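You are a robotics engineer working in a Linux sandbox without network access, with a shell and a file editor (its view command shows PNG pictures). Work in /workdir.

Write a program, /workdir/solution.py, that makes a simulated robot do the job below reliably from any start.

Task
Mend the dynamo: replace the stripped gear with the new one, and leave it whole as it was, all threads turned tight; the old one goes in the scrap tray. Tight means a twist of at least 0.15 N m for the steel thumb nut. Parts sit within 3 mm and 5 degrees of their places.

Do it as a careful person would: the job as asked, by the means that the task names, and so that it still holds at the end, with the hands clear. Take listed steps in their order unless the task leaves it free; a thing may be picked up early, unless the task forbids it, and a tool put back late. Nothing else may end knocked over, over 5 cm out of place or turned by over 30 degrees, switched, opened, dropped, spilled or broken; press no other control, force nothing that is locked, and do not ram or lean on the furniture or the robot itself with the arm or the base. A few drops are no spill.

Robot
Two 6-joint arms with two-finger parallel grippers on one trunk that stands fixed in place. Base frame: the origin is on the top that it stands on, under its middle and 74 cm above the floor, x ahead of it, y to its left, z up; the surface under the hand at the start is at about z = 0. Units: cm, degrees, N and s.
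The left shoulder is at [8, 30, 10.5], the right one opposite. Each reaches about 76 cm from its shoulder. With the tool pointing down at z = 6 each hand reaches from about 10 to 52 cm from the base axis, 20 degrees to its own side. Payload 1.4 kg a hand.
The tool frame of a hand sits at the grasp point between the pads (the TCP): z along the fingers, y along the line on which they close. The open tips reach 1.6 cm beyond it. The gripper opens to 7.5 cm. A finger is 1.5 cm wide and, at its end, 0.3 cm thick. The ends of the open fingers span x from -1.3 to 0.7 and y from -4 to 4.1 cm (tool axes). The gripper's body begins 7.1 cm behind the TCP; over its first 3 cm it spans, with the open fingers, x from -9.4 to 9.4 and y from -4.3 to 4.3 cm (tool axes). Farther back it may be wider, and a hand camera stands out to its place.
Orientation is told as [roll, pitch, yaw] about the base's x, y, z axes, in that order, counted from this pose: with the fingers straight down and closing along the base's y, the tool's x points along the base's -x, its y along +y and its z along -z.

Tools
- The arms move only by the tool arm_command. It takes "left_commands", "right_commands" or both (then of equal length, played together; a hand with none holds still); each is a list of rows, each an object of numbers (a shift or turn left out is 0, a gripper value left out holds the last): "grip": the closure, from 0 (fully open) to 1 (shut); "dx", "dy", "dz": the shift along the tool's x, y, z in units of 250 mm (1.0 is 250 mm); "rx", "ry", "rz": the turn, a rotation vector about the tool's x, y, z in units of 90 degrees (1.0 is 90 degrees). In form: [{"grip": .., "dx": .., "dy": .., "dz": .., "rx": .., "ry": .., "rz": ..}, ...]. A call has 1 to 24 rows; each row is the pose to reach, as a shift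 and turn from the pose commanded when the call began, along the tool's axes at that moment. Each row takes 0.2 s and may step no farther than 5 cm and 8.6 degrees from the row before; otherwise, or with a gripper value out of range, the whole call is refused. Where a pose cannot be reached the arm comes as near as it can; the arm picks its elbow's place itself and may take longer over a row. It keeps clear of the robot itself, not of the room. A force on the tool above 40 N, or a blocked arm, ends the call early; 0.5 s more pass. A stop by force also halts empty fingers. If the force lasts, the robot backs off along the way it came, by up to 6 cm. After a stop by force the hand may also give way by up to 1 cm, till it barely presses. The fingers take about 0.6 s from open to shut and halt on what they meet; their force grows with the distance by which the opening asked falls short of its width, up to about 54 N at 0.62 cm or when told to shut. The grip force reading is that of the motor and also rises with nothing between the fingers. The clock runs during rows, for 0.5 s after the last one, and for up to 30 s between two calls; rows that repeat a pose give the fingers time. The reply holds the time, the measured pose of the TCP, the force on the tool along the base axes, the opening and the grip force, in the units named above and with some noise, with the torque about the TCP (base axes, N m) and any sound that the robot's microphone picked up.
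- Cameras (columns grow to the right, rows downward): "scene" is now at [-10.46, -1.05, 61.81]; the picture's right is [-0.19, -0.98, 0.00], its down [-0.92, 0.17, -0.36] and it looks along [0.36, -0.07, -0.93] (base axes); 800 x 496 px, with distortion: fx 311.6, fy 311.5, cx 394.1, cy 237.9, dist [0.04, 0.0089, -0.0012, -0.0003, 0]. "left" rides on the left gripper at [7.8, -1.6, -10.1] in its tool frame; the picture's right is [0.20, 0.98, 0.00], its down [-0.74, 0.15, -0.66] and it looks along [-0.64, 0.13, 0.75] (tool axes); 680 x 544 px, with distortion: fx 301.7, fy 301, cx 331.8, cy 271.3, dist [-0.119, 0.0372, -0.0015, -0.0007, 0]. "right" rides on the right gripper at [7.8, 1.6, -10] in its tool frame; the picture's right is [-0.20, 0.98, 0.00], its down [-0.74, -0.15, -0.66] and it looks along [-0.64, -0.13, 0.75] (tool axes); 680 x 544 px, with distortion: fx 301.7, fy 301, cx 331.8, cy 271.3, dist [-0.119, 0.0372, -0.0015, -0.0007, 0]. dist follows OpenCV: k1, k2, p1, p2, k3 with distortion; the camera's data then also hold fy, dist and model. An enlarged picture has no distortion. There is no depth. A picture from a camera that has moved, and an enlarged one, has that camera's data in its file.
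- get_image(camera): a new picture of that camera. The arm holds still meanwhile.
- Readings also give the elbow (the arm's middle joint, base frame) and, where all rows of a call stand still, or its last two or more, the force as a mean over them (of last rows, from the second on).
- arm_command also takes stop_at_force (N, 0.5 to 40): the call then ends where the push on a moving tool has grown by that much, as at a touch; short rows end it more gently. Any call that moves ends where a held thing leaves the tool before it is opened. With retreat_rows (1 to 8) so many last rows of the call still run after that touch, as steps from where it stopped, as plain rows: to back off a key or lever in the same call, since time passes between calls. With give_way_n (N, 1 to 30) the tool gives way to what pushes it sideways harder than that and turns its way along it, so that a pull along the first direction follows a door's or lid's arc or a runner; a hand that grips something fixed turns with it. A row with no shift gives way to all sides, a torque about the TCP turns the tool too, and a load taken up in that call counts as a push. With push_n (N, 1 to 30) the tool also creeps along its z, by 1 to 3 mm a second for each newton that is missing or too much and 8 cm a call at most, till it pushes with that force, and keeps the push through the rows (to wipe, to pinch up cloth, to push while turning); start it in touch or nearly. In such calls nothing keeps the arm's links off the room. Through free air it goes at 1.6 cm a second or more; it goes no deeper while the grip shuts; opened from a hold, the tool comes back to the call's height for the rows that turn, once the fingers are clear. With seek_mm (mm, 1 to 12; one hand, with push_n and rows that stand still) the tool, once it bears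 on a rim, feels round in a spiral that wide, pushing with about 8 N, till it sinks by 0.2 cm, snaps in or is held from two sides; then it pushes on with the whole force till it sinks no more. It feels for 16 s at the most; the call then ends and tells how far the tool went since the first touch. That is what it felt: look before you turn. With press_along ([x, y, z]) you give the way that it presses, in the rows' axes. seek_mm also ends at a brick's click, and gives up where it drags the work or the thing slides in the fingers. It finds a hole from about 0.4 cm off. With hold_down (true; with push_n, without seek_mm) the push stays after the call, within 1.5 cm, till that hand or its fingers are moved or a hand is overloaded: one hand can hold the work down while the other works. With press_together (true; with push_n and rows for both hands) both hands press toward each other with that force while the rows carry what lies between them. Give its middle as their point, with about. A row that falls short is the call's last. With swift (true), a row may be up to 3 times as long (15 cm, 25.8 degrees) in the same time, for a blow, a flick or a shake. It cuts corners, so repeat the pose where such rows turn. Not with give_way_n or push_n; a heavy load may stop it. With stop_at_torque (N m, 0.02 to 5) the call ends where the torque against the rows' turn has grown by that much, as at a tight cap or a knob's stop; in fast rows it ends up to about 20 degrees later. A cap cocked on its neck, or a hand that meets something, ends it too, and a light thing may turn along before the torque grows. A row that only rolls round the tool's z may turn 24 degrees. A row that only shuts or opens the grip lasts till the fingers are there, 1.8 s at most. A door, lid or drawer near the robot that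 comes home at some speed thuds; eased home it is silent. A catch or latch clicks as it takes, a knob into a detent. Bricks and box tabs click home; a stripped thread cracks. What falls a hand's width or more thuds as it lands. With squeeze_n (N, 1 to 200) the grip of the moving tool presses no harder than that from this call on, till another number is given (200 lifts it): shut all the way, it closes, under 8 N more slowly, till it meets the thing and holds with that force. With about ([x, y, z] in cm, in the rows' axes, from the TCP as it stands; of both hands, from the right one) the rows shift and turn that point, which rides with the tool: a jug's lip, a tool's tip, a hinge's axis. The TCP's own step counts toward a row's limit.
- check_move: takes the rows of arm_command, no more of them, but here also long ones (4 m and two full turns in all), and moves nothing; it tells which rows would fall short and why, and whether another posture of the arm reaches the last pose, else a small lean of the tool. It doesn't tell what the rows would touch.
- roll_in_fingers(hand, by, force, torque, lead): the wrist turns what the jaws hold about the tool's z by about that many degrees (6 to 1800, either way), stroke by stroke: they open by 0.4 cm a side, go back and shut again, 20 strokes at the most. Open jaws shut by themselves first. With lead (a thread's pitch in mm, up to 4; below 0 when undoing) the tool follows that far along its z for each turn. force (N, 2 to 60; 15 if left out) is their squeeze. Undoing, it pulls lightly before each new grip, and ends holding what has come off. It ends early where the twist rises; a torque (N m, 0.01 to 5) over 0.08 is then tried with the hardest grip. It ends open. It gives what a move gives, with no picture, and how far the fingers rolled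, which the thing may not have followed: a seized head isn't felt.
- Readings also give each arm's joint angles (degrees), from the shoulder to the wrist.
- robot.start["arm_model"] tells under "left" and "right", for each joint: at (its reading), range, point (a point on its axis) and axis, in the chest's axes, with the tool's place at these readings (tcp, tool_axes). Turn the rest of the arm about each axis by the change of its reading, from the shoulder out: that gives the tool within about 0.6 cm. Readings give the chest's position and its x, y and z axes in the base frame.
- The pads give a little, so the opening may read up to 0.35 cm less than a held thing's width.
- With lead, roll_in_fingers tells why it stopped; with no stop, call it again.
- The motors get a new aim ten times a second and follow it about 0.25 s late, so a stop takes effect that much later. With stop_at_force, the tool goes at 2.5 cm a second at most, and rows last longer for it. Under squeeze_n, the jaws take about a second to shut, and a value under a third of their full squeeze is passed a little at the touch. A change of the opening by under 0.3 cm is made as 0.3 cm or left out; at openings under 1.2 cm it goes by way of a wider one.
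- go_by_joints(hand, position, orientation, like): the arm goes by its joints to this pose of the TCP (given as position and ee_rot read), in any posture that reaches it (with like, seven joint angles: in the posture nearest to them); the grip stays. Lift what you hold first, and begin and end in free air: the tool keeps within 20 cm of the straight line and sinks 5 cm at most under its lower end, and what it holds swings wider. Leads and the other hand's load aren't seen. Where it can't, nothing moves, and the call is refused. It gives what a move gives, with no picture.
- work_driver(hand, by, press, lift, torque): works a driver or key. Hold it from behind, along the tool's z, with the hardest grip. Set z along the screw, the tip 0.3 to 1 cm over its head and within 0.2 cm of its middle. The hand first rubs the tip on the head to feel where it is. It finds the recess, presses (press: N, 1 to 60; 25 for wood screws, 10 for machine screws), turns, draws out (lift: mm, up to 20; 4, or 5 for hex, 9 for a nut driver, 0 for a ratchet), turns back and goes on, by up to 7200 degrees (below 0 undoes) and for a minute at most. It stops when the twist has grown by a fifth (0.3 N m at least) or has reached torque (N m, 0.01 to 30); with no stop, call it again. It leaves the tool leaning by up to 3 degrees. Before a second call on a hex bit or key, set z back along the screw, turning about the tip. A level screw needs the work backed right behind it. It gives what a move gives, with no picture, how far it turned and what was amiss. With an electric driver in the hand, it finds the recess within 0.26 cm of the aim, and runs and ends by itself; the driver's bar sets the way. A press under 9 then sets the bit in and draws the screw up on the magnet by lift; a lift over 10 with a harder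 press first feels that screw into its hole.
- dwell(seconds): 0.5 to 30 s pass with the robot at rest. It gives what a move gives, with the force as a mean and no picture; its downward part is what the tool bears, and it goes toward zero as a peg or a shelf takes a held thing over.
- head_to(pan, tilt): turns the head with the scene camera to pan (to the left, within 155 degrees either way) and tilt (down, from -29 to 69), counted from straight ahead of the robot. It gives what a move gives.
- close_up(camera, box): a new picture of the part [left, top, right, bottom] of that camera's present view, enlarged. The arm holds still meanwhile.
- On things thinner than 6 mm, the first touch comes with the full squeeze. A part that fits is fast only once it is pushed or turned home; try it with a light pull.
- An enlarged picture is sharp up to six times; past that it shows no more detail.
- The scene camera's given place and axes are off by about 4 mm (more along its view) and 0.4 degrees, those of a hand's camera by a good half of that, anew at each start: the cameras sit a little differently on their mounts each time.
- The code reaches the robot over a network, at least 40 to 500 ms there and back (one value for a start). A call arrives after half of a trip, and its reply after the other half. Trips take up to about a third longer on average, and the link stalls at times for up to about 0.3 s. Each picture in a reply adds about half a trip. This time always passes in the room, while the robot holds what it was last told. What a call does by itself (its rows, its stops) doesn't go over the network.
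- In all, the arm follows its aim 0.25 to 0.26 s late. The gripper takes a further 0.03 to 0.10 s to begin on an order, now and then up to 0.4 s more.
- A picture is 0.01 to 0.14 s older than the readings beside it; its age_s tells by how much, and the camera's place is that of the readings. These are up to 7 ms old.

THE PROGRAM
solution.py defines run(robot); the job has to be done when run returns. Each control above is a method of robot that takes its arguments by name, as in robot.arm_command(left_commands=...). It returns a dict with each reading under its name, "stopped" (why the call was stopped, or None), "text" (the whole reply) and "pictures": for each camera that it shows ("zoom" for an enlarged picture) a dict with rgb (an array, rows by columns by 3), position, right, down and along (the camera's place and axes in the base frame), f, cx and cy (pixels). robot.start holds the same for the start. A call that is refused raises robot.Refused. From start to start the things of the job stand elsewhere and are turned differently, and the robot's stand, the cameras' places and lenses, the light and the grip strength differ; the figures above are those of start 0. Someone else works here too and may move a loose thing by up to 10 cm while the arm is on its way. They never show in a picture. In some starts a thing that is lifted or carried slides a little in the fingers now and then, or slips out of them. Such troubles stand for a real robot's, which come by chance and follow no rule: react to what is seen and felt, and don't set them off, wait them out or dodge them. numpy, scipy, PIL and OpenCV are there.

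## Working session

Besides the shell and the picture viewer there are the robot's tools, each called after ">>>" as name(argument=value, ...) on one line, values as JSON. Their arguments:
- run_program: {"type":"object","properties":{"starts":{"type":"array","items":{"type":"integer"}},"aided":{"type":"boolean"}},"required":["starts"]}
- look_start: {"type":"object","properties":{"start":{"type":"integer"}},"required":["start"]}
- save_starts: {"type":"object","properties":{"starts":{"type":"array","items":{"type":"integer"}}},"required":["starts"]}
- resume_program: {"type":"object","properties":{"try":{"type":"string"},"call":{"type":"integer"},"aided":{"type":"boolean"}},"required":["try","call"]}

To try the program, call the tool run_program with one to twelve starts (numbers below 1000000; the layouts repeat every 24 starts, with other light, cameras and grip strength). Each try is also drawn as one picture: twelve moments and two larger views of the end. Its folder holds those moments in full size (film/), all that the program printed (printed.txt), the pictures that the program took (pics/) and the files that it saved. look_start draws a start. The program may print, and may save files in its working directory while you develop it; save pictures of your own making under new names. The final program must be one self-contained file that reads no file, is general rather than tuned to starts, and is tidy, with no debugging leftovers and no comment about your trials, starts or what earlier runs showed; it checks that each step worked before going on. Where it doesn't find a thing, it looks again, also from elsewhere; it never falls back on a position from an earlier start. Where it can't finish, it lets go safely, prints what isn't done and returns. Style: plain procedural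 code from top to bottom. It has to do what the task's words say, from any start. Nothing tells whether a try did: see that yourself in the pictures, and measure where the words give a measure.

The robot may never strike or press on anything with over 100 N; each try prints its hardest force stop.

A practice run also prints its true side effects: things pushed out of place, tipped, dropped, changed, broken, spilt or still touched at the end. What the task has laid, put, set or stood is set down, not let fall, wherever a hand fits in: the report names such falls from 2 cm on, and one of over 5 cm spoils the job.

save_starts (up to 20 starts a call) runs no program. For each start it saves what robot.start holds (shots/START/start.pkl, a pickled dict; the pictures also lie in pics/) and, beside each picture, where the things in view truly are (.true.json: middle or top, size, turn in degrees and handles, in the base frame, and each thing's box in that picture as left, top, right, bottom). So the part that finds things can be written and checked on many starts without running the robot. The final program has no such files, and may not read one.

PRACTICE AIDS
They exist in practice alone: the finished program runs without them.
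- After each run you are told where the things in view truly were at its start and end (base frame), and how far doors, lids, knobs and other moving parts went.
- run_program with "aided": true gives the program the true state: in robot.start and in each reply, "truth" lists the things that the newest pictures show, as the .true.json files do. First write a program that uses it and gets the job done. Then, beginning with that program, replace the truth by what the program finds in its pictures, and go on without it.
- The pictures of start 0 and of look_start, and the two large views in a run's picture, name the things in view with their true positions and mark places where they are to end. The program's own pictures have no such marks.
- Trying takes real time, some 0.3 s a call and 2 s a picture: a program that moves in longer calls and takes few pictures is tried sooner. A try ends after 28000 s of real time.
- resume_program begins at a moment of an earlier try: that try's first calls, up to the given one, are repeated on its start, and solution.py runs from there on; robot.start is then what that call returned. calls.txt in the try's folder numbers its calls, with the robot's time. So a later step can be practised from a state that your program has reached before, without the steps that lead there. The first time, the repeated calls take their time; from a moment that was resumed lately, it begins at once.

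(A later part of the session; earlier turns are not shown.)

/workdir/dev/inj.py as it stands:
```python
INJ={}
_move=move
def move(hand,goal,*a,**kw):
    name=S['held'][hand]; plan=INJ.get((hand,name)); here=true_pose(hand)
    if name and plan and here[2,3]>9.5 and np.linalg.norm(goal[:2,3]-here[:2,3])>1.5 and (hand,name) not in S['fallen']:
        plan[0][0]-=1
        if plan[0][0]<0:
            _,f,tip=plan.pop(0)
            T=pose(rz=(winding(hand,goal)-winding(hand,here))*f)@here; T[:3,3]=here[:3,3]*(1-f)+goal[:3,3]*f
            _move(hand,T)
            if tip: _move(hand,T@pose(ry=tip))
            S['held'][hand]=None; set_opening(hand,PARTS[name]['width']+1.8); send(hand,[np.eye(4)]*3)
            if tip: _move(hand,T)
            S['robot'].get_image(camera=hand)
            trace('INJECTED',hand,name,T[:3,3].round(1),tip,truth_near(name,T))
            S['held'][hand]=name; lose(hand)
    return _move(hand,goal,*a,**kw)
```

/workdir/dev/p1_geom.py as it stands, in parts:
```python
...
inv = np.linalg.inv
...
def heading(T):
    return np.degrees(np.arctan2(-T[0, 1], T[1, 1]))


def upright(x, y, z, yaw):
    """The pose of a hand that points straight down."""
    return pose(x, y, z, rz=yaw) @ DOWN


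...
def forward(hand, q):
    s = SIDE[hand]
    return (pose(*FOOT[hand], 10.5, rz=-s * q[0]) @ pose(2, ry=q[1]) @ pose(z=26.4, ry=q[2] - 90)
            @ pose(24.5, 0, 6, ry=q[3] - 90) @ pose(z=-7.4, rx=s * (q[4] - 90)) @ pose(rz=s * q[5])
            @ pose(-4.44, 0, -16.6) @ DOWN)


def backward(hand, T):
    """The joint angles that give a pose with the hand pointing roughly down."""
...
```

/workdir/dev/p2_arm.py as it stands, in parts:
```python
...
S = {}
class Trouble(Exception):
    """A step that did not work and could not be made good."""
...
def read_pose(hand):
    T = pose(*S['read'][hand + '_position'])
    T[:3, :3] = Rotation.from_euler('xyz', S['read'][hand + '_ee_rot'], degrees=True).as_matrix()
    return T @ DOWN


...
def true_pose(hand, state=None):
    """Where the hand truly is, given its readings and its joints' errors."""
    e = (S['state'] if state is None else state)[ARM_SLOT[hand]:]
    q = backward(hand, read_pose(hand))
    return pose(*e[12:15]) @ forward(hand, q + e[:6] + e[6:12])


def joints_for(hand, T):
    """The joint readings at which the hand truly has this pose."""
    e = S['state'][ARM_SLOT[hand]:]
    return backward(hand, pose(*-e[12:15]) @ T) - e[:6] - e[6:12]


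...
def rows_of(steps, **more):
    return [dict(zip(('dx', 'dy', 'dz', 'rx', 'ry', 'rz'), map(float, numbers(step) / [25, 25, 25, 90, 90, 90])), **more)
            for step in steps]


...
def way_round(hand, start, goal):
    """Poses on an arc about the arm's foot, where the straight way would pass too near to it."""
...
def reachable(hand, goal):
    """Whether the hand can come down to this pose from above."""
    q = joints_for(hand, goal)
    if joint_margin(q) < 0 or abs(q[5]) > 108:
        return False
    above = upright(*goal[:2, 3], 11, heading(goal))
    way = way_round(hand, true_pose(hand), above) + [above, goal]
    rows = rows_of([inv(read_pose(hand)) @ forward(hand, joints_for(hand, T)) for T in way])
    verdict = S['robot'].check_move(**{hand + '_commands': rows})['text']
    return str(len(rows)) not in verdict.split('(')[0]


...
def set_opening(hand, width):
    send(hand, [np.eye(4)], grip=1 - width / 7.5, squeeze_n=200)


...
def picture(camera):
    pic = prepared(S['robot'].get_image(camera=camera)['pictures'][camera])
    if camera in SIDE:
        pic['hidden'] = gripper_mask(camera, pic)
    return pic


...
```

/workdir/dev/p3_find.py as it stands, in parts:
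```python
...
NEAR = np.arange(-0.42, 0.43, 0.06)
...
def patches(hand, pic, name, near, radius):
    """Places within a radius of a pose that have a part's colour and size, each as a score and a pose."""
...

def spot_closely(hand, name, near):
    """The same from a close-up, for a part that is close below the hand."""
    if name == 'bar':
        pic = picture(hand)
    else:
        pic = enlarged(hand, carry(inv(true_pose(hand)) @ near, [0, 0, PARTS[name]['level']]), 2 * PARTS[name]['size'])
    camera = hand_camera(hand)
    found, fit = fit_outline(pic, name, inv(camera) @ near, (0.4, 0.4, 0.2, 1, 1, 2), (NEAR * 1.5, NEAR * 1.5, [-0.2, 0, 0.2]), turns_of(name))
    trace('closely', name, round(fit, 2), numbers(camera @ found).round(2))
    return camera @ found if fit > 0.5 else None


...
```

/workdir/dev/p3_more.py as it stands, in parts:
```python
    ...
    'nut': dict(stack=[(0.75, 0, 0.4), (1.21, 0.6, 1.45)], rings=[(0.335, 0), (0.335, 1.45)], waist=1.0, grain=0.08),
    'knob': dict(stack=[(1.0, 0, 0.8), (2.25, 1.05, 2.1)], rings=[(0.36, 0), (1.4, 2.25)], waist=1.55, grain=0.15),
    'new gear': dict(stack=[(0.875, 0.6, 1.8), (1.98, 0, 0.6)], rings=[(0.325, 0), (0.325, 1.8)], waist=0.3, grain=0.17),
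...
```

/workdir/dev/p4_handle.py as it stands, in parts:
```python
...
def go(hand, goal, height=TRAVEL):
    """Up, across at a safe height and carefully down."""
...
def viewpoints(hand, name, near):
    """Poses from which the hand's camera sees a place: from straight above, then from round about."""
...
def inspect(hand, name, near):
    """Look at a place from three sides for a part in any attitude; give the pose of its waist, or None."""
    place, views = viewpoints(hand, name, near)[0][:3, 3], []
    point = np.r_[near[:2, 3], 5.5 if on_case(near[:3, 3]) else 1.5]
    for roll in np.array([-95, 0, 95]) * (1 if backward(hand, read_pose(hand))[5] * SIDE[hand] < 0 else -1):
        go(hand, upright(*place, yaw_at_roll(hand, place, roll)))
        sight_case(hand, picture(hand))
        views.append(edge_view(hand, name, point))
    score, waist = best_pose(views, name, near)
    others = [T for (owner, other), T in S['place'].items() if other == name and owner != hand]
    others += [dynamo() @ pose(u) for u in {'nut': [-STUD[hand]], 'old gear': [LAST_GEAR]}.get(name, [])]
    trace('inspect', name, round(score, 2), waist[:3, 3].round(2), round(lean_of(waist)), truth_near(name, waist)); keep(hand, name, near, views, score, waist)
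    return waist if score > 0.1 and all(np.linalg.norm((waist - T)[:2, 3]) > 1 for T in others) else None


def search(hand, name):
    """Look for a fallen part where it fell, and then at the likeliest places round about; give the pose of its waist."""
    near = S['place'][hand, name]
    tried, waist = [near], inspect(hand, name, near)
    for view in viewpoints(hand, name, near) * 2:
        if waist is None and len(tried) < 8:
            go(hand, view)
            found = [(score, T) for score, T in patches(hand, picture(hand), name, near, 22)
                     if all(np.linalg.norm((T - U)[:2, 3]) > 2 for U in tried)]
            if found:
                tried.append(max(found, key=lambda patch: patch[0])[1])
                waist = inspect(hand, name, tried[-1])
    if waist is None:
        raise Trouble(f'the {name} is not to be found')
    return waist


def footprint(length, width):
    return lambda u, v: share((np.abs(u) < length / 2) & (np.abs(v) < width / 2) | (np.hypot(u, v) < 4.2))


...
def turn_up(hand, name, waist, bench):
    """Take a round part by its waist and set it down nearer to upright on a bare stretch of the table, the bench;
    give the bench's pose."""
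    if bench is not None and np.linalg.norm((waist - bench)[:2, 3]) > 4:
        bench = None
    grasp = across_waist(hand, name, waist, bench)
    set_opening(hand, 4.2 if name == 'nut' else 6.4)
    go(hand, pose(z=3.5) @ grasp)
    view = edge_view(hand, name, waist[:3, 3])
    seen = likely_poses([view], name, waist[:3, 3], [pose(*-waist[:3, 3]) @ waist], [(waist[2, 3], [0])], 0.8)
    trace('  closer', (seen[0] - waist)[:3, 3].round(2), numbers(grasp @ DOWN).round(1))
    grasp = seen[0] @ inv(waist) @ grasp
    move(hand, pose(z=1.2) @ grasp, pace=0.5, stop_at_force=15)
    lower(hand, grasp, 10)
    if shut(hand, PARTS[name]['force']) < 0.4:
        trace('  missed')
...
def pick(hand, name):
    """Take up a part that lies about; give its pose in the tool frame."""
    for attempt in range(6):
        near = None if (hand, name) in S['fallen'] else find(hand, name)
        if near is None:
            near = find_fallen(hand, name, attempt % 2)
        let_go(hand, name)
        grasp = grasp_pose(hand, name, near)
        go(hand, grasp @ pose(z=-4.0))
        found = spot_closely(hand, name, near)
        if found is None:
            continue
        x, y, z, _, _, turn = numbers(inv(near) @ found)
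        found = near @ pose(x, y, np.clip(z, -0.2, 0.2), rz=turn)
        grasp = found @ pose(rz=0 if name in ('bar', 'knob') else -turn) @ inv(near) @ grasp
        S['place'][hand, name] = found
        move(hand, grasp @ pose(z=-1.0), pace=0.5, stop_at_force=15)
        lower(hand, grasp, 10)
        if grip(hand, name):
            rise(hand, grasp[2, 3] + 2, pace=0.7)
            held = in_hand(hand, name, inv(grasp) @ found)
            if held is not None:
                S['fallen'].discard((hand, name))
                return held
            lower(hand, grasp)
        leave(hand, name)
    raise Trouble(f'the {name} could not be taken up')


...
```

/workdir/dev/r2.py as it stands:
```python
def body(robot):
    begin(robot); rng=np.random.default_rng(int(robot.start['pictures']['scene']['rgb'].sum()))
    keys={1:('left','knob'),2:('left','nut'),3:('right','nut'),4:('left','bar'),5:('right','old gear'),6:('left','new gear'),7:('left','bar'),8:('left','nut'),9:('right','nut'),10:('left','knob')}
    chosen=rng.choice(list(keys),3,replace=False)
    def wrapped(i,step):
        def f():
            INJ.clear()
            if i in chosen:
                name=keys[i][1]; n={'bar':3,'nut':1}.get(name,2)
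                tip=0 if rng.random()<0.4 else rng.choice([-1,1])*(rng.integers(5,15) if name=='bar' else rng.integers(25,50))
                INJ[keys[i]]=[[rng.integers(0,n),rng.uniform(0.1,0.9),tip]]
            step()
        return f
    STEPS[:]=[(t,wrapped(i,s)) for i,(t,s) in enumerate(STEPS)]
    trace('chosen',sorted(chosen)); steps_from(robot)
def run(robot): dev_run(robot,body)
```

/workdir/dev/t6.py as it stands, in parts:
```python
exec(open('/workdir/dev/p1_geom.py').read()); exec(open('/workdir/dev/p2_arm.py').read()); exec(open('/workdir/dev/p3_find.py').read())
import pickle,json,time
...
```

View /tmp/a.png

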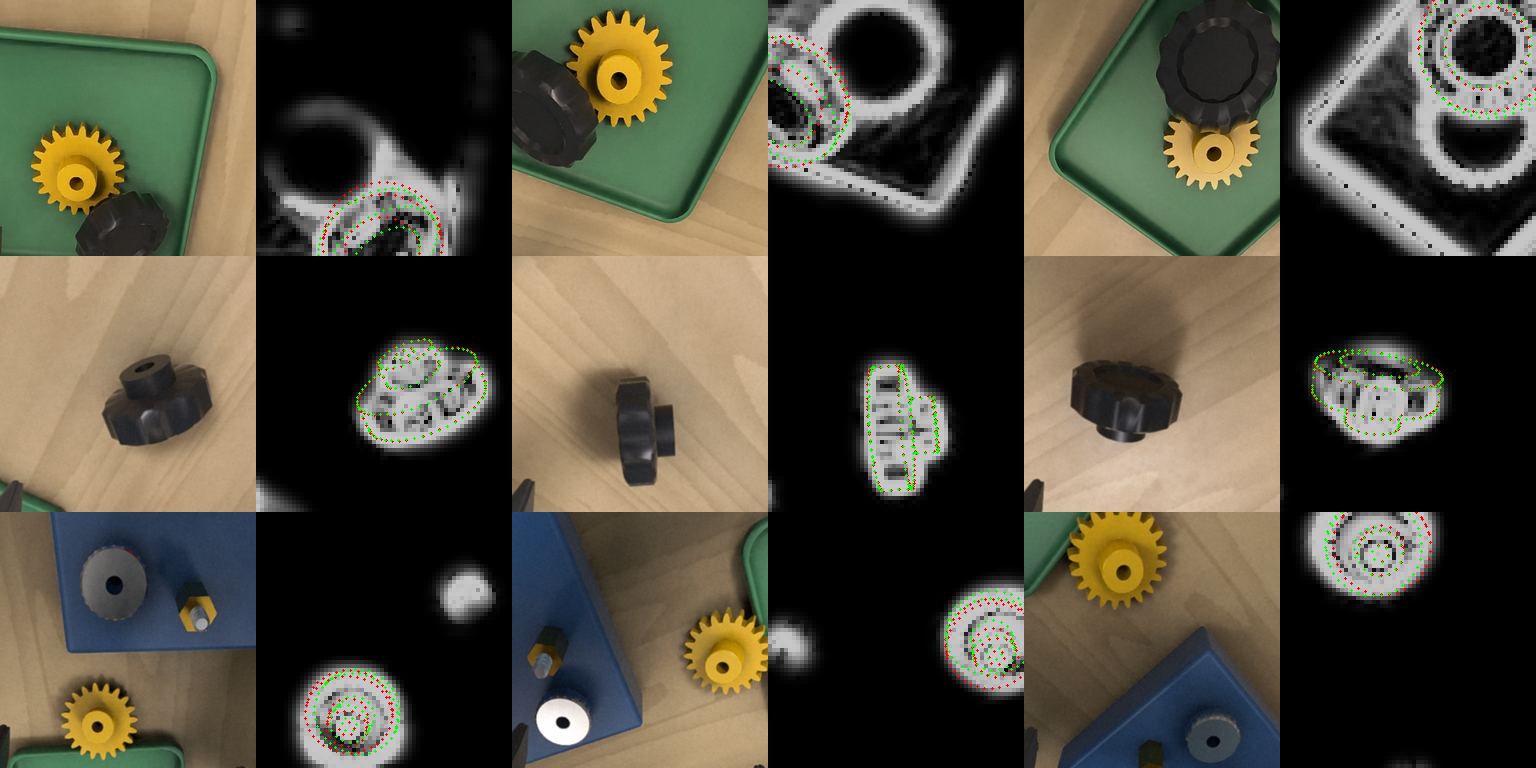

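```bash
cd /workdir/dev; python3 - <<'E'
def sub(f,a,b,n=1):
    s=open(f).read(); assert s.count(a)>=1,(f,a); open(f,'w').write(s.replace(a,b))
def between(f,a,b,new):
    s=open(f).read(); i=s.index(a); j=s.index(b,i); open(f,'w').write(s[:i]+new+s[j:])
between('p2_arm.py',"    above = upright(*goal[:2, 3], 11","    verdict = ",'''    above, now = upright(*goal[:2, 3], 11, heading(goal)), backward(hand, read_pose(hand))
    way = [np.r_[now[:5], roll] for roll in np.linspace(now[5], q[5], 3)[1:]]
    way += [joints_for(hand, T) for T in way_round(hand, true_pose(hand), above) + [above, goal]]
    rows = rows_of([inv(read_pose(hand)) @ forward(hand, joints) for joints in way])
''')
sub('p3_more.py',"(2.25, 1.05, 2.1)","(2.3, 1.05, 2.1)")
sub('p3_find.py','''def spot_closely(hand, name, near):''','''def spot_closely(hand, name, near, levels):''')
sub('p3_find.py',"(NEAR * 1.5, NEAR * 1.5, [-0.2, 0, 0.2])","(NEAR * 1.5, NEAR * 1.5, levels)")
sub('p4_handle.py',"""        found = spot_closely(hand, name, near)
""","""        doubt = 0.6 if (hand, name) in S['fallen'] else 0.2
        found = spot_closely(hand, name, near, np.arange(-doubt, doubt + 0.1, 0.2))
""")
sub('p4_handle.py',"np.clip(z, -0.2, 0.2)","np.clip(z, -doubt, doubt)")
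sub('p4_handle.py',"    bench = None\n    set_opening(hand, 7.5)\n","    bench = None\n    S['fallen'].add((hand, name))\n    set_opening(hand, 7.5)\n")
sub('p4_handle.py','give the pose of its waist, or None."""\n    place, views','give a score and the pose of its waist."""\n    place, views')
sub('p4_handle.py',"    return waist if score > 0.1 and all(np.linalg.norm((waist - T)[:2, 3]) > 1 for T in others) else None","    return score * all(np.linalg.norm((waist - T)[:2, 3]) > 1 for T in others), waist")
between('p4_handle.py',"    tried, waist = [near], inspect","def footprint",'''    tried, fits = [near], [inspect(hand, name, near)]
    for view in viewpoints(hand, name, near) * 2:
        if fits[-1][0] > 0.12 or len(fits) > 5:
            break
        go(hand, view)
        found = [(score, T) for score, T in patches(hand, picture(hand), name, near, 22)
                 if all(np.linalg.norm((T - U)[:2, 3]) > 3 for U in tried) and (T[0, 3] < 32 or abs(T[1, 3]) > 29)]
        if found:
            tried.append(max(found, key=lambda patch: patch[0])[1])
            fits.append(inspect(hand, name, tried[-1]))
    score, waist = max(fits, key=lambda fit: fit[0])
    if score < 0.05:
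        raise Trouble(f'the {name} is not to be found')
    return waist


''')
E
sed -i 's/(rng.integers(5,15) if name==.bar. else rng.integers(25,50))/(rng.integers(5,15) if name=="bar" else rng.integers(20,40))/' r2.py
./mk.sh inj.py r2.py; python3 names.py
```

```text
undefined DBG 694
unused ['os', 'restore', 'restore_log', 'run', 'truth', 'zoom_at']
```

>>> run_program(starts=[35,37,38,40,41,42,43,48,49,50], aided=true)

```text
start 35: the program ran to its end; ended at 349 s after 245 calls; force stops 0; side effects: none; picture: runs/035_start35/film.png
truly, at the start (base frame, cm): dynamo case middle [15.2, 6.7, 3.6], turned -93.0 degrees; large gear middle [15.4, 10.2, 5.7], turned -93.0 degrees; new gear middle [21.0, 31.0, 1.3], turned 90.0 degrees; cover bar middle [15.2, 6.7, 6.2], turned -93.0 degrees; steel thumb nut middle [15.7, 16.7, 7.2], turned -93.0 degrees; steel thumb nut middle [14.8, -3.3, 7.2], turned -93.0 degrees; hand knob middle [15.4, 10.2, 7.8], turned -93.0 degrees; stripped gear middle [15.3, 5.2, 4.9], turned -84.0 degrees; scrap tray inside top [21.0, -17.5, 0.4], turned -90.0 degrees; spares tray middle [21.0, 31.0, 0.6], turned -90.0 degrees; dynamo leaflet middle [38.5, 7.7, 13.3], turned -92.0 degrees; scrap tray middle [21.0, -17.5, 1.2], turned -90.0 degrees; tape measure middle [65.0, -43.0, 3.3], turned -70.0 degrees; offcut bin middle [62.0, -58.0, 6.3], turned -90.0 degrees; orange t-shirt middle [28.9, 64.7, 3.1], its own corners (two of the hem, then the upper outer ends) [[32.1, 65.8, 0.9], [29.5, 66.5, 0.1], [23.1, 73.3, 0.1], [31.6, 54.7, 0.2]], the middle of its top edge [24.5, 63.0, 0.2], 21% lying open
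truly, at the end (base frame, cm): dynamo case middle [15.2, 6.7, 3.6], turned -93.0 degrees; large gear middle [15.4, 10.2, 5.7], turned -92.0 degrees; new gear middle [21.0, 31.0, 1.3], turned 90.0 degrees; cover bar middle [15.2, 6.7, 6.2], turned -93.0 degrees; steel thumb nut middle [15.7, 16.7, 7.2], turned -93.0 degrees; steel thumb nut middle [14.8, -3.3, 7.2], turned -93.0 degrees; hand knob middle [26.0, 43.2, 1.1], turned 83.0 degrees; stripped gear middle [15.3, 5.2, 4.9], turned -84.0 degrees; scrap tray inside top [21.0, -17.5, 0.4], turned -90.0 degrees; spares tray middle [21.0, 31.0, 0.6], turned -90.0 degrees; orange t-shirt middle [28.9, 64.7, 3.1], its own corners (two of the hem, then the upper outer ends) [[32.1, 65.8, 0.9], [29.5, 66.5, 0.1], [23.1, 73.3, 0.1], [31.6, 54.7, 0.2]], the middle of its top edge [24.5, 63.0, 0.2], 21% lying open; scrap tray middle [21.0, -17.5, 1.2], turned -90.0 degrees; tape measure middle [65.0, -43.0, 3.3], turned -70.0 degrees; offcut bin middle [62.0, -58.0, 6.3], turned -90.0 degrees; dynamo leaflet middle [38.6, 7.7, 13.3], turned -92.0 degrees; magnifying glass middle [63.0, 66.0, 0.9], turned -65.0 degrees
the knob has slipped out of the left hand
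FAILED 1 taking the knob off the knob could not be turned upright

start 37: the program ran to its end; ended at 1604 s after 1013 calls; force stops 3, the hardest at 40 N; side effects: dynamo is still touched; picture: runs/035_start37/film.png
truly, at the start (base frame, cm): dynamo case middle [21.1, 6.0, 3.6], turned -82.0 degrees; large gear middle [20.7, 9.5, 5.7], turned -82.0 degrees; new gear middle [21.0, 31.0, 1.3], turned 90.0 degrees; cover bar middle [21.1, 6.0, 6.2], turned -82.0 degrees; steel thumb nut middle [19.7, 15.9, 7.2], turned -82.0 degrees; steel thumb nut middle [22.5, -3.9, 7.2], turned -82.0 degrees; hand knob middle [20.7, 9.5, 7.8], turned -82.0 degrees; stripped gear middle [21.5, 4.5, 4.9], turned -73.0 degrees; scrap tray inside top [21.6, -16.1, 0.4], turned -72.0 degrees; spares tray middle [21.0, 31.0, 0.6], turned -90.0 degrees; dynamo leaflet middle [40.0, 7.0, 13.3], turned -90.0 degrees; scrap tray middle [21.6, -16.1, 1.2], turned -72.0 degrees; tape measure middle [65.0, -43.0, 3.3], turned -70.0 degrees; orange t-shirt middle [28.9, 64.7, 3.1], its own corners (two of the hem, then the upper outer ends) [[32.1, 65.8, 0.9], [29.5, 66.5, 0.1], [23.1, 73.3, 0.1], [31.6, 54.7, 0.2]], the middle of its top edge [24.5, 63.0, 0.2], 21% lying open; offcut bin middle [62.0, -58.0, 6.3], turned -90.0 degrees
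truly, at the end (base frame, cm): dynamo case middle [21.7, 40.9, 6.1], turned 28.0 degrees; large gear middle [18.3, 39.1, 7.4], turned 28.0 degrees; small gear middle [25.4, 42.9, 8.4], turned 29.0 degrees; new gear middle [22.8, 41.5, 7.7], turned 73.0 degrees; cover bar middle [21.2, 40.6, 8.6], turned 28.0 degrees; steel thumb nut middle [29.6, 45.1, 11.9], turned -93.0 degrees; stripped gear middle [21.6, -16.3, 1.3], turned -150.0 degrees; scrap tray inside top [21.6, -16.1, 0.4], turned -72.0 degrees; spares tray middle [22.3, 41.6, 0.6], turned -125.0 degrees; scrap tray middle [21.6, -16.1, 1.2], turned -72.0 degrees; orange t-shirt middle [28.9, 64.7, 3.1], its own corners (two of the hem, then the upper outer ends) [[32.1, 65.8, 0.9], [29.5, 66.5, 0.1], [23.1, 73.3, 0.1], [31.6, 54.7, 0.2]], the middle of its top edge [24.5, 63.0, 0.2], 21% lying open; dynamo leaflet middle [42.7, 7.2, 13.3], turned -94.0 degrees
the bar has slipped out of the left hand
the nut has slipped out of the right hand
the knob has slipped out of the left hand
solution.py:186: RuntimeWarning: invalid value encountered in sqrt
  normal = s * np.cross(unit(sight), np.eye(3)[a]) * np.sqrt(1 - sine ** 2) + unit(sight) * sine
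the knob has slipped out of the left hand
FAILED 10 pressing the knob on the knob is not to be found

start 38: the program ran to its end; ended at 314 s after 233 calls; force stops 0; side effects: none; picture: runs/035_start38/film.png
truly, at the start (base frame, cm): dynamo case middle [22.9, 10.3, 3.6], turned -90.0 degrees; large gear middle [22.9, 13.8, 5.7], turned -90.0 degrees; new gear middle [21.0, 31.0, 1.3], turned 90.0 degrees; cover bar middle [22.9, 10.3, 6.2], turned -90.0 degrees; steel thumb nut middle [22.9, 20.3, 7.2], turned -90.0 degrees; steel thumb nut middle [23.0, 0.3, 7.2], turned -90.0 degrees; hand knob middle [22.9, 13.8, 7.8], turned -90.0 degrees; stripped gear middle [23.1, 8.8, 4.9], turned -81.0 degrees; scrap tray inside top [20.2, -11.8, 0.4], turned -166.0 degrees; spares tray middle [21.0, 31.0, 0.6], turned -90.0 degrees; dynamo leaflet middle [40.6, 7.0, 13.3], turned -89.0 degrees; scrap tray middle [20.2, -11.8, 1.2], turned -166.0 degrees; tape measure middle [65.0, -43.0, 3.3], turned -70.0 degrees; orange t-shirt middle [28.9, 64.7, 3.1], its own corners (two of the hem, then the upper outer ends) [[32.1, 65.8, 0.9], [29.5, 66.5, 0.1], [23.1, 73.3, 0.1], [31.6, 54.7, 0.2]], the middle of its top edge [24.5, 63.0, 0.2], 21% lying open; offcut bin middle [62.0, -58.0, 6.3], turned -90.0 degrees
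truly, at the end (base frame, cm): 
the knob has slipped out of the left hand
FAILED 1 taking the knob off the knob could not be turned upright

start 40: the program ran to its end; ended at 574 s after 302 calls; force stops 0; side effects: dynamo worn was dropped, not set down; picture: runs/035_start40/film.png
truly, at the start (base frame, cm): dynamo case middle [19.1, 6.8, 3.6], turned -76.0 degrees; large gear middle [18.2, 10.2, 5.7], turned -76.0 degrees; new gear middle [21.0, 31.0, 1.3], turned 90.0 degrees; cover bar middle [19.1, 6.8, 6.2], turned -76.0 degrees; steel thumb nut middle [16.6, 16.5, 7.2], turned -76.0 degrees; steel thumb nut middle [21.5, -2.9, 7.2], turned -76.0 degrees; hand knob middle [18.2, 10.2, 7.8], turned -76.0 degrees; stripped gear middle [19.6, 5.4, 4.9], turned -67.0 degrees; scrap tray inside top [22.3, -15.1, 0.4], turned -93.0 degrees; spares tray middle [21.0, 31.0, 0.6], turned -90.0 degrees; dynamo leaflet middle [40.2, 6.4, 13.3], turned -89.0 degrees; scrap tray middle [22.3, -15.1, 1.2], turned -93.0 degrees; tape measure middle [65.0, -43.0, 3.3], turned -70.0 degrees; orange t-shirt middle [28.9, 64.7, 3.1], its own corners (two of the hem, then the upper outer ends) [[32.1, 65.8, 0.9], [29.5, 66.5, 0.1], [23.1, 73.3, 0.1], [31.6, 54.7, 0.2]], the middle of its top edge [24.5, 63.0, 0.2], 21% lying open; offcut bin middle [62.0, -58.0, 6.3], turned -90.0 degrees
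truly, at the end (base frame, cm): dynamo case middle [19.0, 7.6, 3.6], turned -77.0 degrees; large gear middle [18.2, 11.0, 5.7], turned -77.0 degrees; small gear middle [20.0, 3.1, 4.9], turned -77.0 degrees; new gear middle [21.0, 31.0, 1.3], turned 90.0 degrees; cover bar middle [30.8, 43.6, 0.3], turned -44.0 degrees; steel thumb nut middle [20.2, 17.3, 4.5], turned -41.0 degrees; steel thumb nut middle [24.3, -0.5, 4.5], turned -41.0 degrees; hand knob middle [16.8, 45.4, 1.1], turned 0.0 degrees; stripped gear middle [24.9, -6.1, 0.9], turned 56.0 degrees; scrap tray inside top [22.3, -15.1, 0.4], turned -93.0 degrees; spares tray middle [21.0, 31.0, 0.6], turned -90.0 degrees; dynamo leaflet middle [40.2, 6.4, 13.3], turned -89.0 degrees; scrap tray middle [22.3, -15.1, 1.2], turned -93.0 degrees; orange t-shirt middle [28.9, 64.7, 3.1], its own corners (two of the hem, then the upper outer ends) [[32.1, 65.8, 0.9], [29.5, 66.5, 0.1], [23.1, 73.3, 0.1], [31.6, 54.7, 0.2]], the middle of its top edge [24.5, 63.0, 0.2], 21% lying open
the old gear has slipped out of the right hand
FAILED 5 putting the stripped gear in the scrap tray list index out of range

start 41: the program ran to its end; ended at 522 s after 291 calls; force stops 0; side effects: dynamo worn was dropped, not set down; picture: runs/035_start41/film.png
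truly, at the start (base frame, cm): dynamo case middle [19.2, 7.2, 3.6], turned -84.0 degrees; large gear middle [18.9, 10.7, 5.7], turned -84.0 degrees; new gear middle [21.0, 31.0, 1.3], turned 90.0 degrees; cover bar middle [19.2, 7.2, 6.2], turned -84.0 degrees; steel thumb nut middle [18.2, 17.2, 7.2], turned -84.0 degrees; steel thumb nut middle [20.2, -2.7, 7.2], turned -84.0 degrees; hand knob middle [18.9, 10.7, 7.8], turned -84.0 degrees; stripped gear middle [19.5, 5.7, 4.9], turned -75.0 degrees; scrap tray inside top [22.7, -18.0, 0.4], turned -93.0 degrees; spares tray middle [21.0, 31.0, 0.6], turned -90.0 degrees; scrap tray middle [22.7, -18.0, 1.2], turned -93.0 degrees; dynamo leaflet middle [39.8, -1.9, 13.3], turned -90.0 degrees; tape measure middle [65.0, -43.0, 3.3], turned -70.0 degrees; offcut bin middle [62.0, -58.0, 6.3], turned -90.0 degrees; orange t-shirt middle [28.9, 64.7, 3.1], its own corners (two of the hem, then the upper outer ends) [[32.1, 65.8, 0.9], [29.5, 66.5, 0.1], [23.1, 73.3, 0.1], [31.6, 54.7, 0.2]], the middle of its top edge [24.5, 63.0, 0.2], 21% lying open; magnifying glass middle [63.0, 66.0, 0.9], turned -65.0 degrees
truly, at the end (base frame, cm): dynamo case middle [19.2, 7.3, 3.6], turned -84.0 degrees; large gear middle [18.8, 10.8, 5.7], turned -85.0 degrees; small gear middle [19.7, 2.8, 4.9], turned -84.0 degrees; new gear middle [21.0, 31.0, 1.3], turned 90.0 degrees; cover bar middle [31.1, 43.9, 0.3], turned -44.0 degrees; steel thumb nut middle [21.3, 16.6, 4.5], turned -87.0 degrees; steel thumb nut middle [23.3, -1.3, 4.5], turned -49.0 degrees; hand knob middle [17.4, 45.5, 1.1], turned 0.0 degrees; stripped gear middle [19.5, -9.0, 0.9], turned 133.0 degrees; scrap tray inside top [22.7, -18.0, 0.4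], turned -93.0 degrees; spares tray middle [21.0, 31.0, 0.6], turned -90.0 degrees; dynamo leaflet middle [39.8, -1.9, 13.3], turned -90.0 degrees; scrap tray middle [22.7, -18.0, 1.2], turned -93.0 degrees; orange t-shirt middle [28.9, 64.7, 3.1], its own corners (two of the hem, then the upper outer ends) [[32.1, 65.8, 0.9], [29.5, 66.5, 0.1], [23.1, 73.3, 0.1], [31.6, 54.7, 0.2]], the middle of its top edge [24.5, 63.0, 0.2], 21% lying open
the old gear has slipped out of the right hand
FAILED 5 putting the stripped gear in the scrap tray the old gear is out of reach

start 42: the program ran to its end; ended at 612 s after 394 calls; force stops 0; side effects: none; picture: runs/035_start42/film.png
truly, at the start (base frame, cm): dynamo case middle [20.0, 9.0, 3.6], turned -97.0 degrees; large gear middle [20.4, 12.5, 5.7], turned -97.0 degrees; new gear middle [21.0, 31.0, 1.3], turned 90.0 degrees; cover bar middle [20.0, 9.0, 6.2], turned -97.0 degrees; steel thumb nut middle [21.2, 18.9, 7.2], turned -97.0 degrees; steel thumb nut middle [18.8, -0.9, 7.2], turned -97.0 degrees; hand knob middle [20.4, 12.5, 7.8], turned -97.0 degrees; stripped gear middle [19.9, 7.5, 4.9], turned -88.0 degrees; scrap tray inside top [21.0, -17.5, 0.4], turned -90.0 degrees; spares tray middle [21.0, 31.0, 0.6], turned -90.0 degrees; scrap tray middle [21.0, -17.5, 1.2], turned -90.0 degrees; dynamo leaflet middle [38.5, -1.2, 13.3], turned -89.0 degrees; tape measure middle [65.0, -43.0, 3.3], turned -70.0 degrees; offcut bin middle [62.0, -58.0, 6.3], turned -90.0 degrees; orange t-shirt middle [28.9, 64.7, 3.1], its own corners (two of the hem, then the upper outer ends) [[32.1, 65.8, 0.9], [29.5, 66.5, 0.1], [23.1, 73.3, 0.1], [31.6, 54.7, 0.2]], the middle of its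 top edge [24.5, 63.0, 0.2], 21% lying open; magnifying glass middle [63.0, 66.0, 0.9], turned -65.0 degrees
truly, at the end (base frame, cm): dynamo case middle [20.0, 9.3, 3.6], turned -94.0 degrees; large gear middle [20.2, 12.8, 5.7], turned -94.0 degrees; new gear middle [21.0, 31.0, 1.3], turned 90.0 degrees; cover bar middle [20.0, 9.3, 6.2], turned -94.0 degrees; steel thumb nut middle [23.8, 18.2, 4.5], turned -134.0 degrees; steel thumb nut middle [26.3, -43.9, 0.7], turned 68.0 degrees; hand knob middle [16.9, 45.1, 1.1], turned 0.0 degrees; stripped gear middle [20.0, 7.7, 4.9], turned -85.0 degrees; scrap tray inside top [21.0, -17.5, 0.4], turned -90.0 degrees; spares tray middle [21.0, 31.0, 0.6], turned -90.0 degrees; scrap tray middle [21.0, -17.5, 1.2], turned -90.0 degrees; dynamo leaflet middle [38.5, -1.2, 13.3], turned -89.0 degrees; orange t-shirt middle [28.9, 64.7, 3.1], its own corners (two of the hem, then the upper outer ends) [[32.1, 65.8, 0.9], [29.5, 66.5, 0.1], [23.1, 73.3, 0.1], [31.6, 54.7, 0.2]], the middle of its top edge [24.5, 63.0, 0.2], 21% lying open; tape measure middle [65.0, -43.0, 3.3], turned -70.0 degrees; offcut bin middle [62.0, -58.0, 6.3], turned -90.0 degrees
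the nut has slipped out of the right hand
FAILED 3 taking the right nut off the nut could not be turned upright

start 43: the program ran to its end; ended at 1315 s after 869 calls; force stops 0; side effects: none; picture: runs/035_start43/film.png
truly, at the start (base frame, cm): dynamo case middle [12.7, 5.7, 3.6], turned -91.0 degrees; large gear middle [12.7, 9.2, 5.7], turned -91.0 degrees; new gear middle [21.0, 31.0, 1.3], turned 90.0 degrees; cover bar middle [12.7, 5.7, 6.2], turned -91.0 degrees; steel thumb nut middle [12.8, 15.7, 7.2], turned -91.0 degrees; steel thumb nut middle [12.6, -4.3, 7.2], turned -91.0 degrees; hand knob middle [12.7, 9.2, 7.8], turned -91.0 degrees; stripped gear middle [12.8, 4.2, 4.9], turned -82.0 degrees; scrap tray inside top [21.8, -20.6, 0.4], turned -93.0 degrees; spares tray middle [21.0, 31.0, 0.6], turned -90.0 degrees; scrap tray middle [21.8, -20.6, 1.2], turned -93.0 degrees; dynamo leaflet middle [40.1, 8.0, 13.3], turned -92.0 degrees; tape measure middle [65.0, -43.0, 3.3], turned -70.0 degrees; orange t-shirt middle [28.9, 64.7, 3.1], its own corners (two of the hem, then the upper outer ends) [[32.1, 65.8, 0.9], [29.5, 66.5, 0.1], [23.1, 73.3, 0.1], [31.6, 54.7, 0.2]], the middle of its top edge [24.5, 63.0, 0.2], 21% lying open; offcut bin middle [62.0, -58.0, 6.3], turned -90.0 degrees
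truly, at the end (base frame, cm): 
the bar has slipped out of the left hand
the nut has slipped out of the right hand
the knob has slipped out of the left hand
FAILED 10 pressing the knob on the knob could not be turned upright

start 48: the program ran to its end; ended at 1021 s after 640 calls; force stops 0; side effects: none; picture: runs/035_start48/film.png
truly, at the start (base frame, cm): dynamo case middle [19.1, 4.2, 3.6], turned -77.0 degrees; large gear middle [18.4, 7.7, 5.7], turned -77.0 degrees; new gear middle [21.0, 31.0, 1.3], turned 90.0 degrees; cover bar middle [19.1, 4.2, 6.2], turned -77.0 degrees; steel thumb nut middle [16.9, 14.0, 7.2], turned -77.0 degrees; steel thumb nut middle [21.3, -5.5, 7.2], turned -77.0 degrees; hand knob middle [18.4, 7.7, 7.8], turned -77.0 degrees; stripped gear middle [19.6, 2.8, 4.9], turned -68.0 degrees; scrap tray inside top [21.4, -21.1, 0.4], turned -90.0 degrees; spares tray middle [21.0, 31.0, 0.6], turned -90.0 degrees; scrap tray middle [21.4, -21.1, 1.2], turned -90.0 degrees; dynamo leaflet middle [39.5, 0.1, 13.3], turned -91.0 degrees; tape measure middle [65.0, -43.0, 3.3], turned -70.0 degrees; offcut bin middle [62.0, -58.0, 6.3], turned -90.0 degrees; orange t-shirt middle [28.9, 64.7, 3.1], its own corners (two of the hem, then the upper outer ends) [[32.1, 65.8, 0.9], [29.5, 66.5, 0.1], [23.1, 73.3, 0.1], [31.6, 54.7, 0.2]], the middle of its top edge [24.5, 63.0, 0.2], 21% lying open; magnifying glass middle [63.0, 66.0, 0.9], turned -65.0 degrees
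truly, at the end (base frame, cm): dynamo case middle [19.0, 4.3, 3.6], turned -78.0 degrees; large gear middle [18.3, 7.7, 5.7], turned -77.0 degrees; new gear middle [19.3, 2.8, 4.9], turned -33.0 degrees; cover bar middle [19.0, 4.4, 6.2], turned -78.0 degrees; steel thumb nut middle [16.9, 14.1, 7.2], turned 46.0 degrees; steel thumb nut middle [21.0, -5.5, 7.2], turned 110.0 degrees; hand knob middle [18.3, 7.7, 7.8], turned -138.0 degrees; stripped gear middle [21.3, -21.6, 1.3], turned 153.0 degrees; scrap tray inside top [21.4, -21.1, 0.4], turned -90.0 degrees; spares tray middle [21.0, 31.0, 0.6], turned -90.0 degrees; scrap tray middle [21.4, -21.1, 1.2], turned -90.0 degrees; dynamo leaflet middle [39.5, 0.1, 13.3], turned -91.0 degrees; orange t-shirt middle [28.9, 64.7, 3.1], its own corners (two of the hem, then the upper outer ends) [[32.1, 65.8, 0.9], [29.5, 66.5, 0.1], [23.1, 73.3, 0.1], [31.6, 54.7, 0.2]], the middle of its top edge [24.5, 63.0, 0.2], 21% lying open
the knob has slipped out of the left hand
the bar has slipped out of the left hand
the nut has slipped out of the left hand
ALL DONE

start 49: the program ran to its end; ended at 666 s after 440 calls; force stops 0; side effects: none; picture: runs/035_start49/film.png
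truly, at the start (base frame, cm): dynamo case middle [20.4, 4.7, 3.6], turned -101.0 degrees; large gear middle [21.1, 8.1, 5.7], turned -101.0 degrees; new gear middle [21.0, 31.0, 1.3], turned 90.0 degrees; cover bar middle [20.4, 4.7, 6.2], turned -101.0 degrees; steel thumb nut middle [22.2, 14.5, 7.2], turned -101.0 degrees; steel thumb nut middle [18.6, -5.2, 7.2], turned -101.0 degrees; hand knob middle [21.1, 8.1, 7.8], turned -101.0 degrees; stripped gear middle [20.3, 3.1, 4.9], turned -92.0 degrees; scrap tray inside top [21.9, -17.4, 0.4], turned -88.0 degrees; spares tray middle [21.0, 31.0, 0.6], turned -90.0 degrees; scrap tray middle [21.9, -17.4, 1.2], turned -88.0 degrees; orange t-shirt middle [28.9, 64.7, 3.1], its own corners (two of the hem, then the upper outer ends) [[32.1, 65.8, 0.9], [29.5, 66.5, 0.1], [23.1, 73.3, 0.1], [31.6, 54.7, 0.2]], the middle of its top edge [24.5, 63.0, 0.2], 21% lying open; dynamo leaflet middle [39.6, 11.8, 13.3], turned -89.0 degrees; tape measure middle [65.0, -43.0, 3.3], turned -70.0 degrees; magnifying glass middle [63.0, 66.0, 0.9], turned -65.0 degrees; offcut bin middle [62.0, -58.0, 6.3], turned -90.0 degrees
truly, at the end (base frame, cm): dynamo case middle [25.1, 21.9, 3.6], turned -90.0 degrees; large gear middle [25.1, 25.4, 5.7], turned -90.0 degrees; new gear middle [21.1, 39.6, 1.3], turned 90.0 degrees; cover bar middle [25.1, 21.9, 6.2], turned -90.0 degrees; steel thumb nut middle [32.1, 14.8, 0.9], turned -24.0 degrees; steel thumb nut middle [25.1, 11.9, 7.2], turned 42.0 degrees; hand knob middle [17.4, 47.5, 1.1], turned 95.0 degrees; stripped gear middle [25.2, 20.4, 4.9], turned -83.0 degrees; scrap tray inside top [21.9, -17.4, 0.4], turned -88.0 degrees; spares tray middle [21.1, 39.7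, 0.6], turned -90.0 degrees; scrap tray middle [21.9, -17.4, 1.2], turned -88.0 degrees; dynamo leaflet middle [42.5, 10.2, 13.3], turned -96.0 degrees; orange t-shirt middle [28.9, 64.7, 3.1], its own corners (two of the hem, then the upper outer ends) [[32.1, 65.8, 0.9], [29.5, 66.5, 0.1], [23.1, 73.3, 0.1], [31.6, 54.7, 0.2]], the middle of its top edge [24.5, 63.0, 0.2], 21% lying open
the knob has slipped out of the left hand
the nut has slipped out of the left hand
the nut has slipped out of the left hand
FAILED 3 taking the right nut off row 4 steps farther than a row can; nothing moved

start 50: the program ran to its end; ended at 1668 s after 913 calls; force stops 0; side effects: none; picture: runs/035_start50/film.png
truly, at the start (base frame, cm): dynamo case middle [17.8, 4.3, 3.6], turned -81.0 degrees; large gear middle [17.3, 7.8, 5.7], turned -81.0 degrees; new gear middle [21.0, 31.0, 1.3], turned 90.0 degrees; cover bar middle [17.8, 4.3, 6.2], turned -81.0 degrees; steel thumb nut middle [16.2, 14.2, 7.2], turned -81.0 degrees; steel thumb nut middle [19.4, -5.5, 7.2], turned -81.0 degrees; hand knob middle [17.3, 7.8, 7.8], turned -81.0 degrees; stripped gear middle [18.2, 2.8, 4.9], turned -72.0 degrees; scrap tray inside top [21.5, -19.1, 0.4], turned -87.0 degrees; spares tray middle [21.0, 31.0, 0.6], turned -90.0 degrees; scrap tray middle [21.5, -19.1, 1.2], turned -87.0 degrees; dynamo leaflet middle [40.0, 0.8, 13.3], turned -87.0 degrees; tape measure middle [65.0, -43.0, 3.3], turned -70.0 degrees; offcut bin middle [62.0, -58.0, 6.3], turned -90.0 degrees; orange t-shirt middle [28.9, 64.7, 3.1], its own corners (two of the hem, then the upper outer ends) [[32.1, 65.8, 0.9], [29.5, 66.5, 0.1], [23.1, 73.3, 0.1], [31.6, 54.7, 0.2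]], the middle of its top edge [24.5, 63.0, 0.2], 21% lying open; magnifying glass middle [63.0, 66.0, 0.9], turned -65.0 degrees
truly, at the end (base frame, cm): dynamo case middle [17.5, 4.9, 3.6], turned -80.0 degrees; large gear middle [16.8, 8.3, 5.7], turned -80.0 degrees; new gear middle [17.8, 3.4, 4.9], turned -53.0 degrees; cover bar middle [17.5, 4.9, 6.2], turned -80.0 degrees; steel thumb nut middle [15.7, 14.8, 7.2], turned -49.0 degrees; steel thumb nut middle [19.2, -4.9, 7.2], turned 23.0 degrees; hand knob middle [16.8, 8.3, 7.8], turned 160.0 degrees; stripped gear middle [21.3, -19.6, 1.3], turned -155.0 degrees; scrap tray inside top [21.5, -19.1, 0.4], turned -87.0 degrees; spares tray middle [21.0, 31.0, 0.6], turned -90.0 degrees; scrap tray middle [21.5, -19.1, 1.2], turned -87.0 degrees; dynamo leaflet middle [40.0, 0.8, 13.3], turned -87.0 degrees; orange t-shirt middle [28.9, 64.7, 3.1], its own corners (two of the hem, then the upper outer ends) [[32.1, 65.8, 0.9], [29.5, 66.5, 0.1], [23.1, 73.3, 0.1], [31.6, 54.7, 0.2]], the middle of its top edge [24.5, 63.0, 0.2], 21% lying open
the knob has slipped out of the left hand
the nut has slipped out of the right hand
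the nut has slipped out of the right hand
ALL DONE
```

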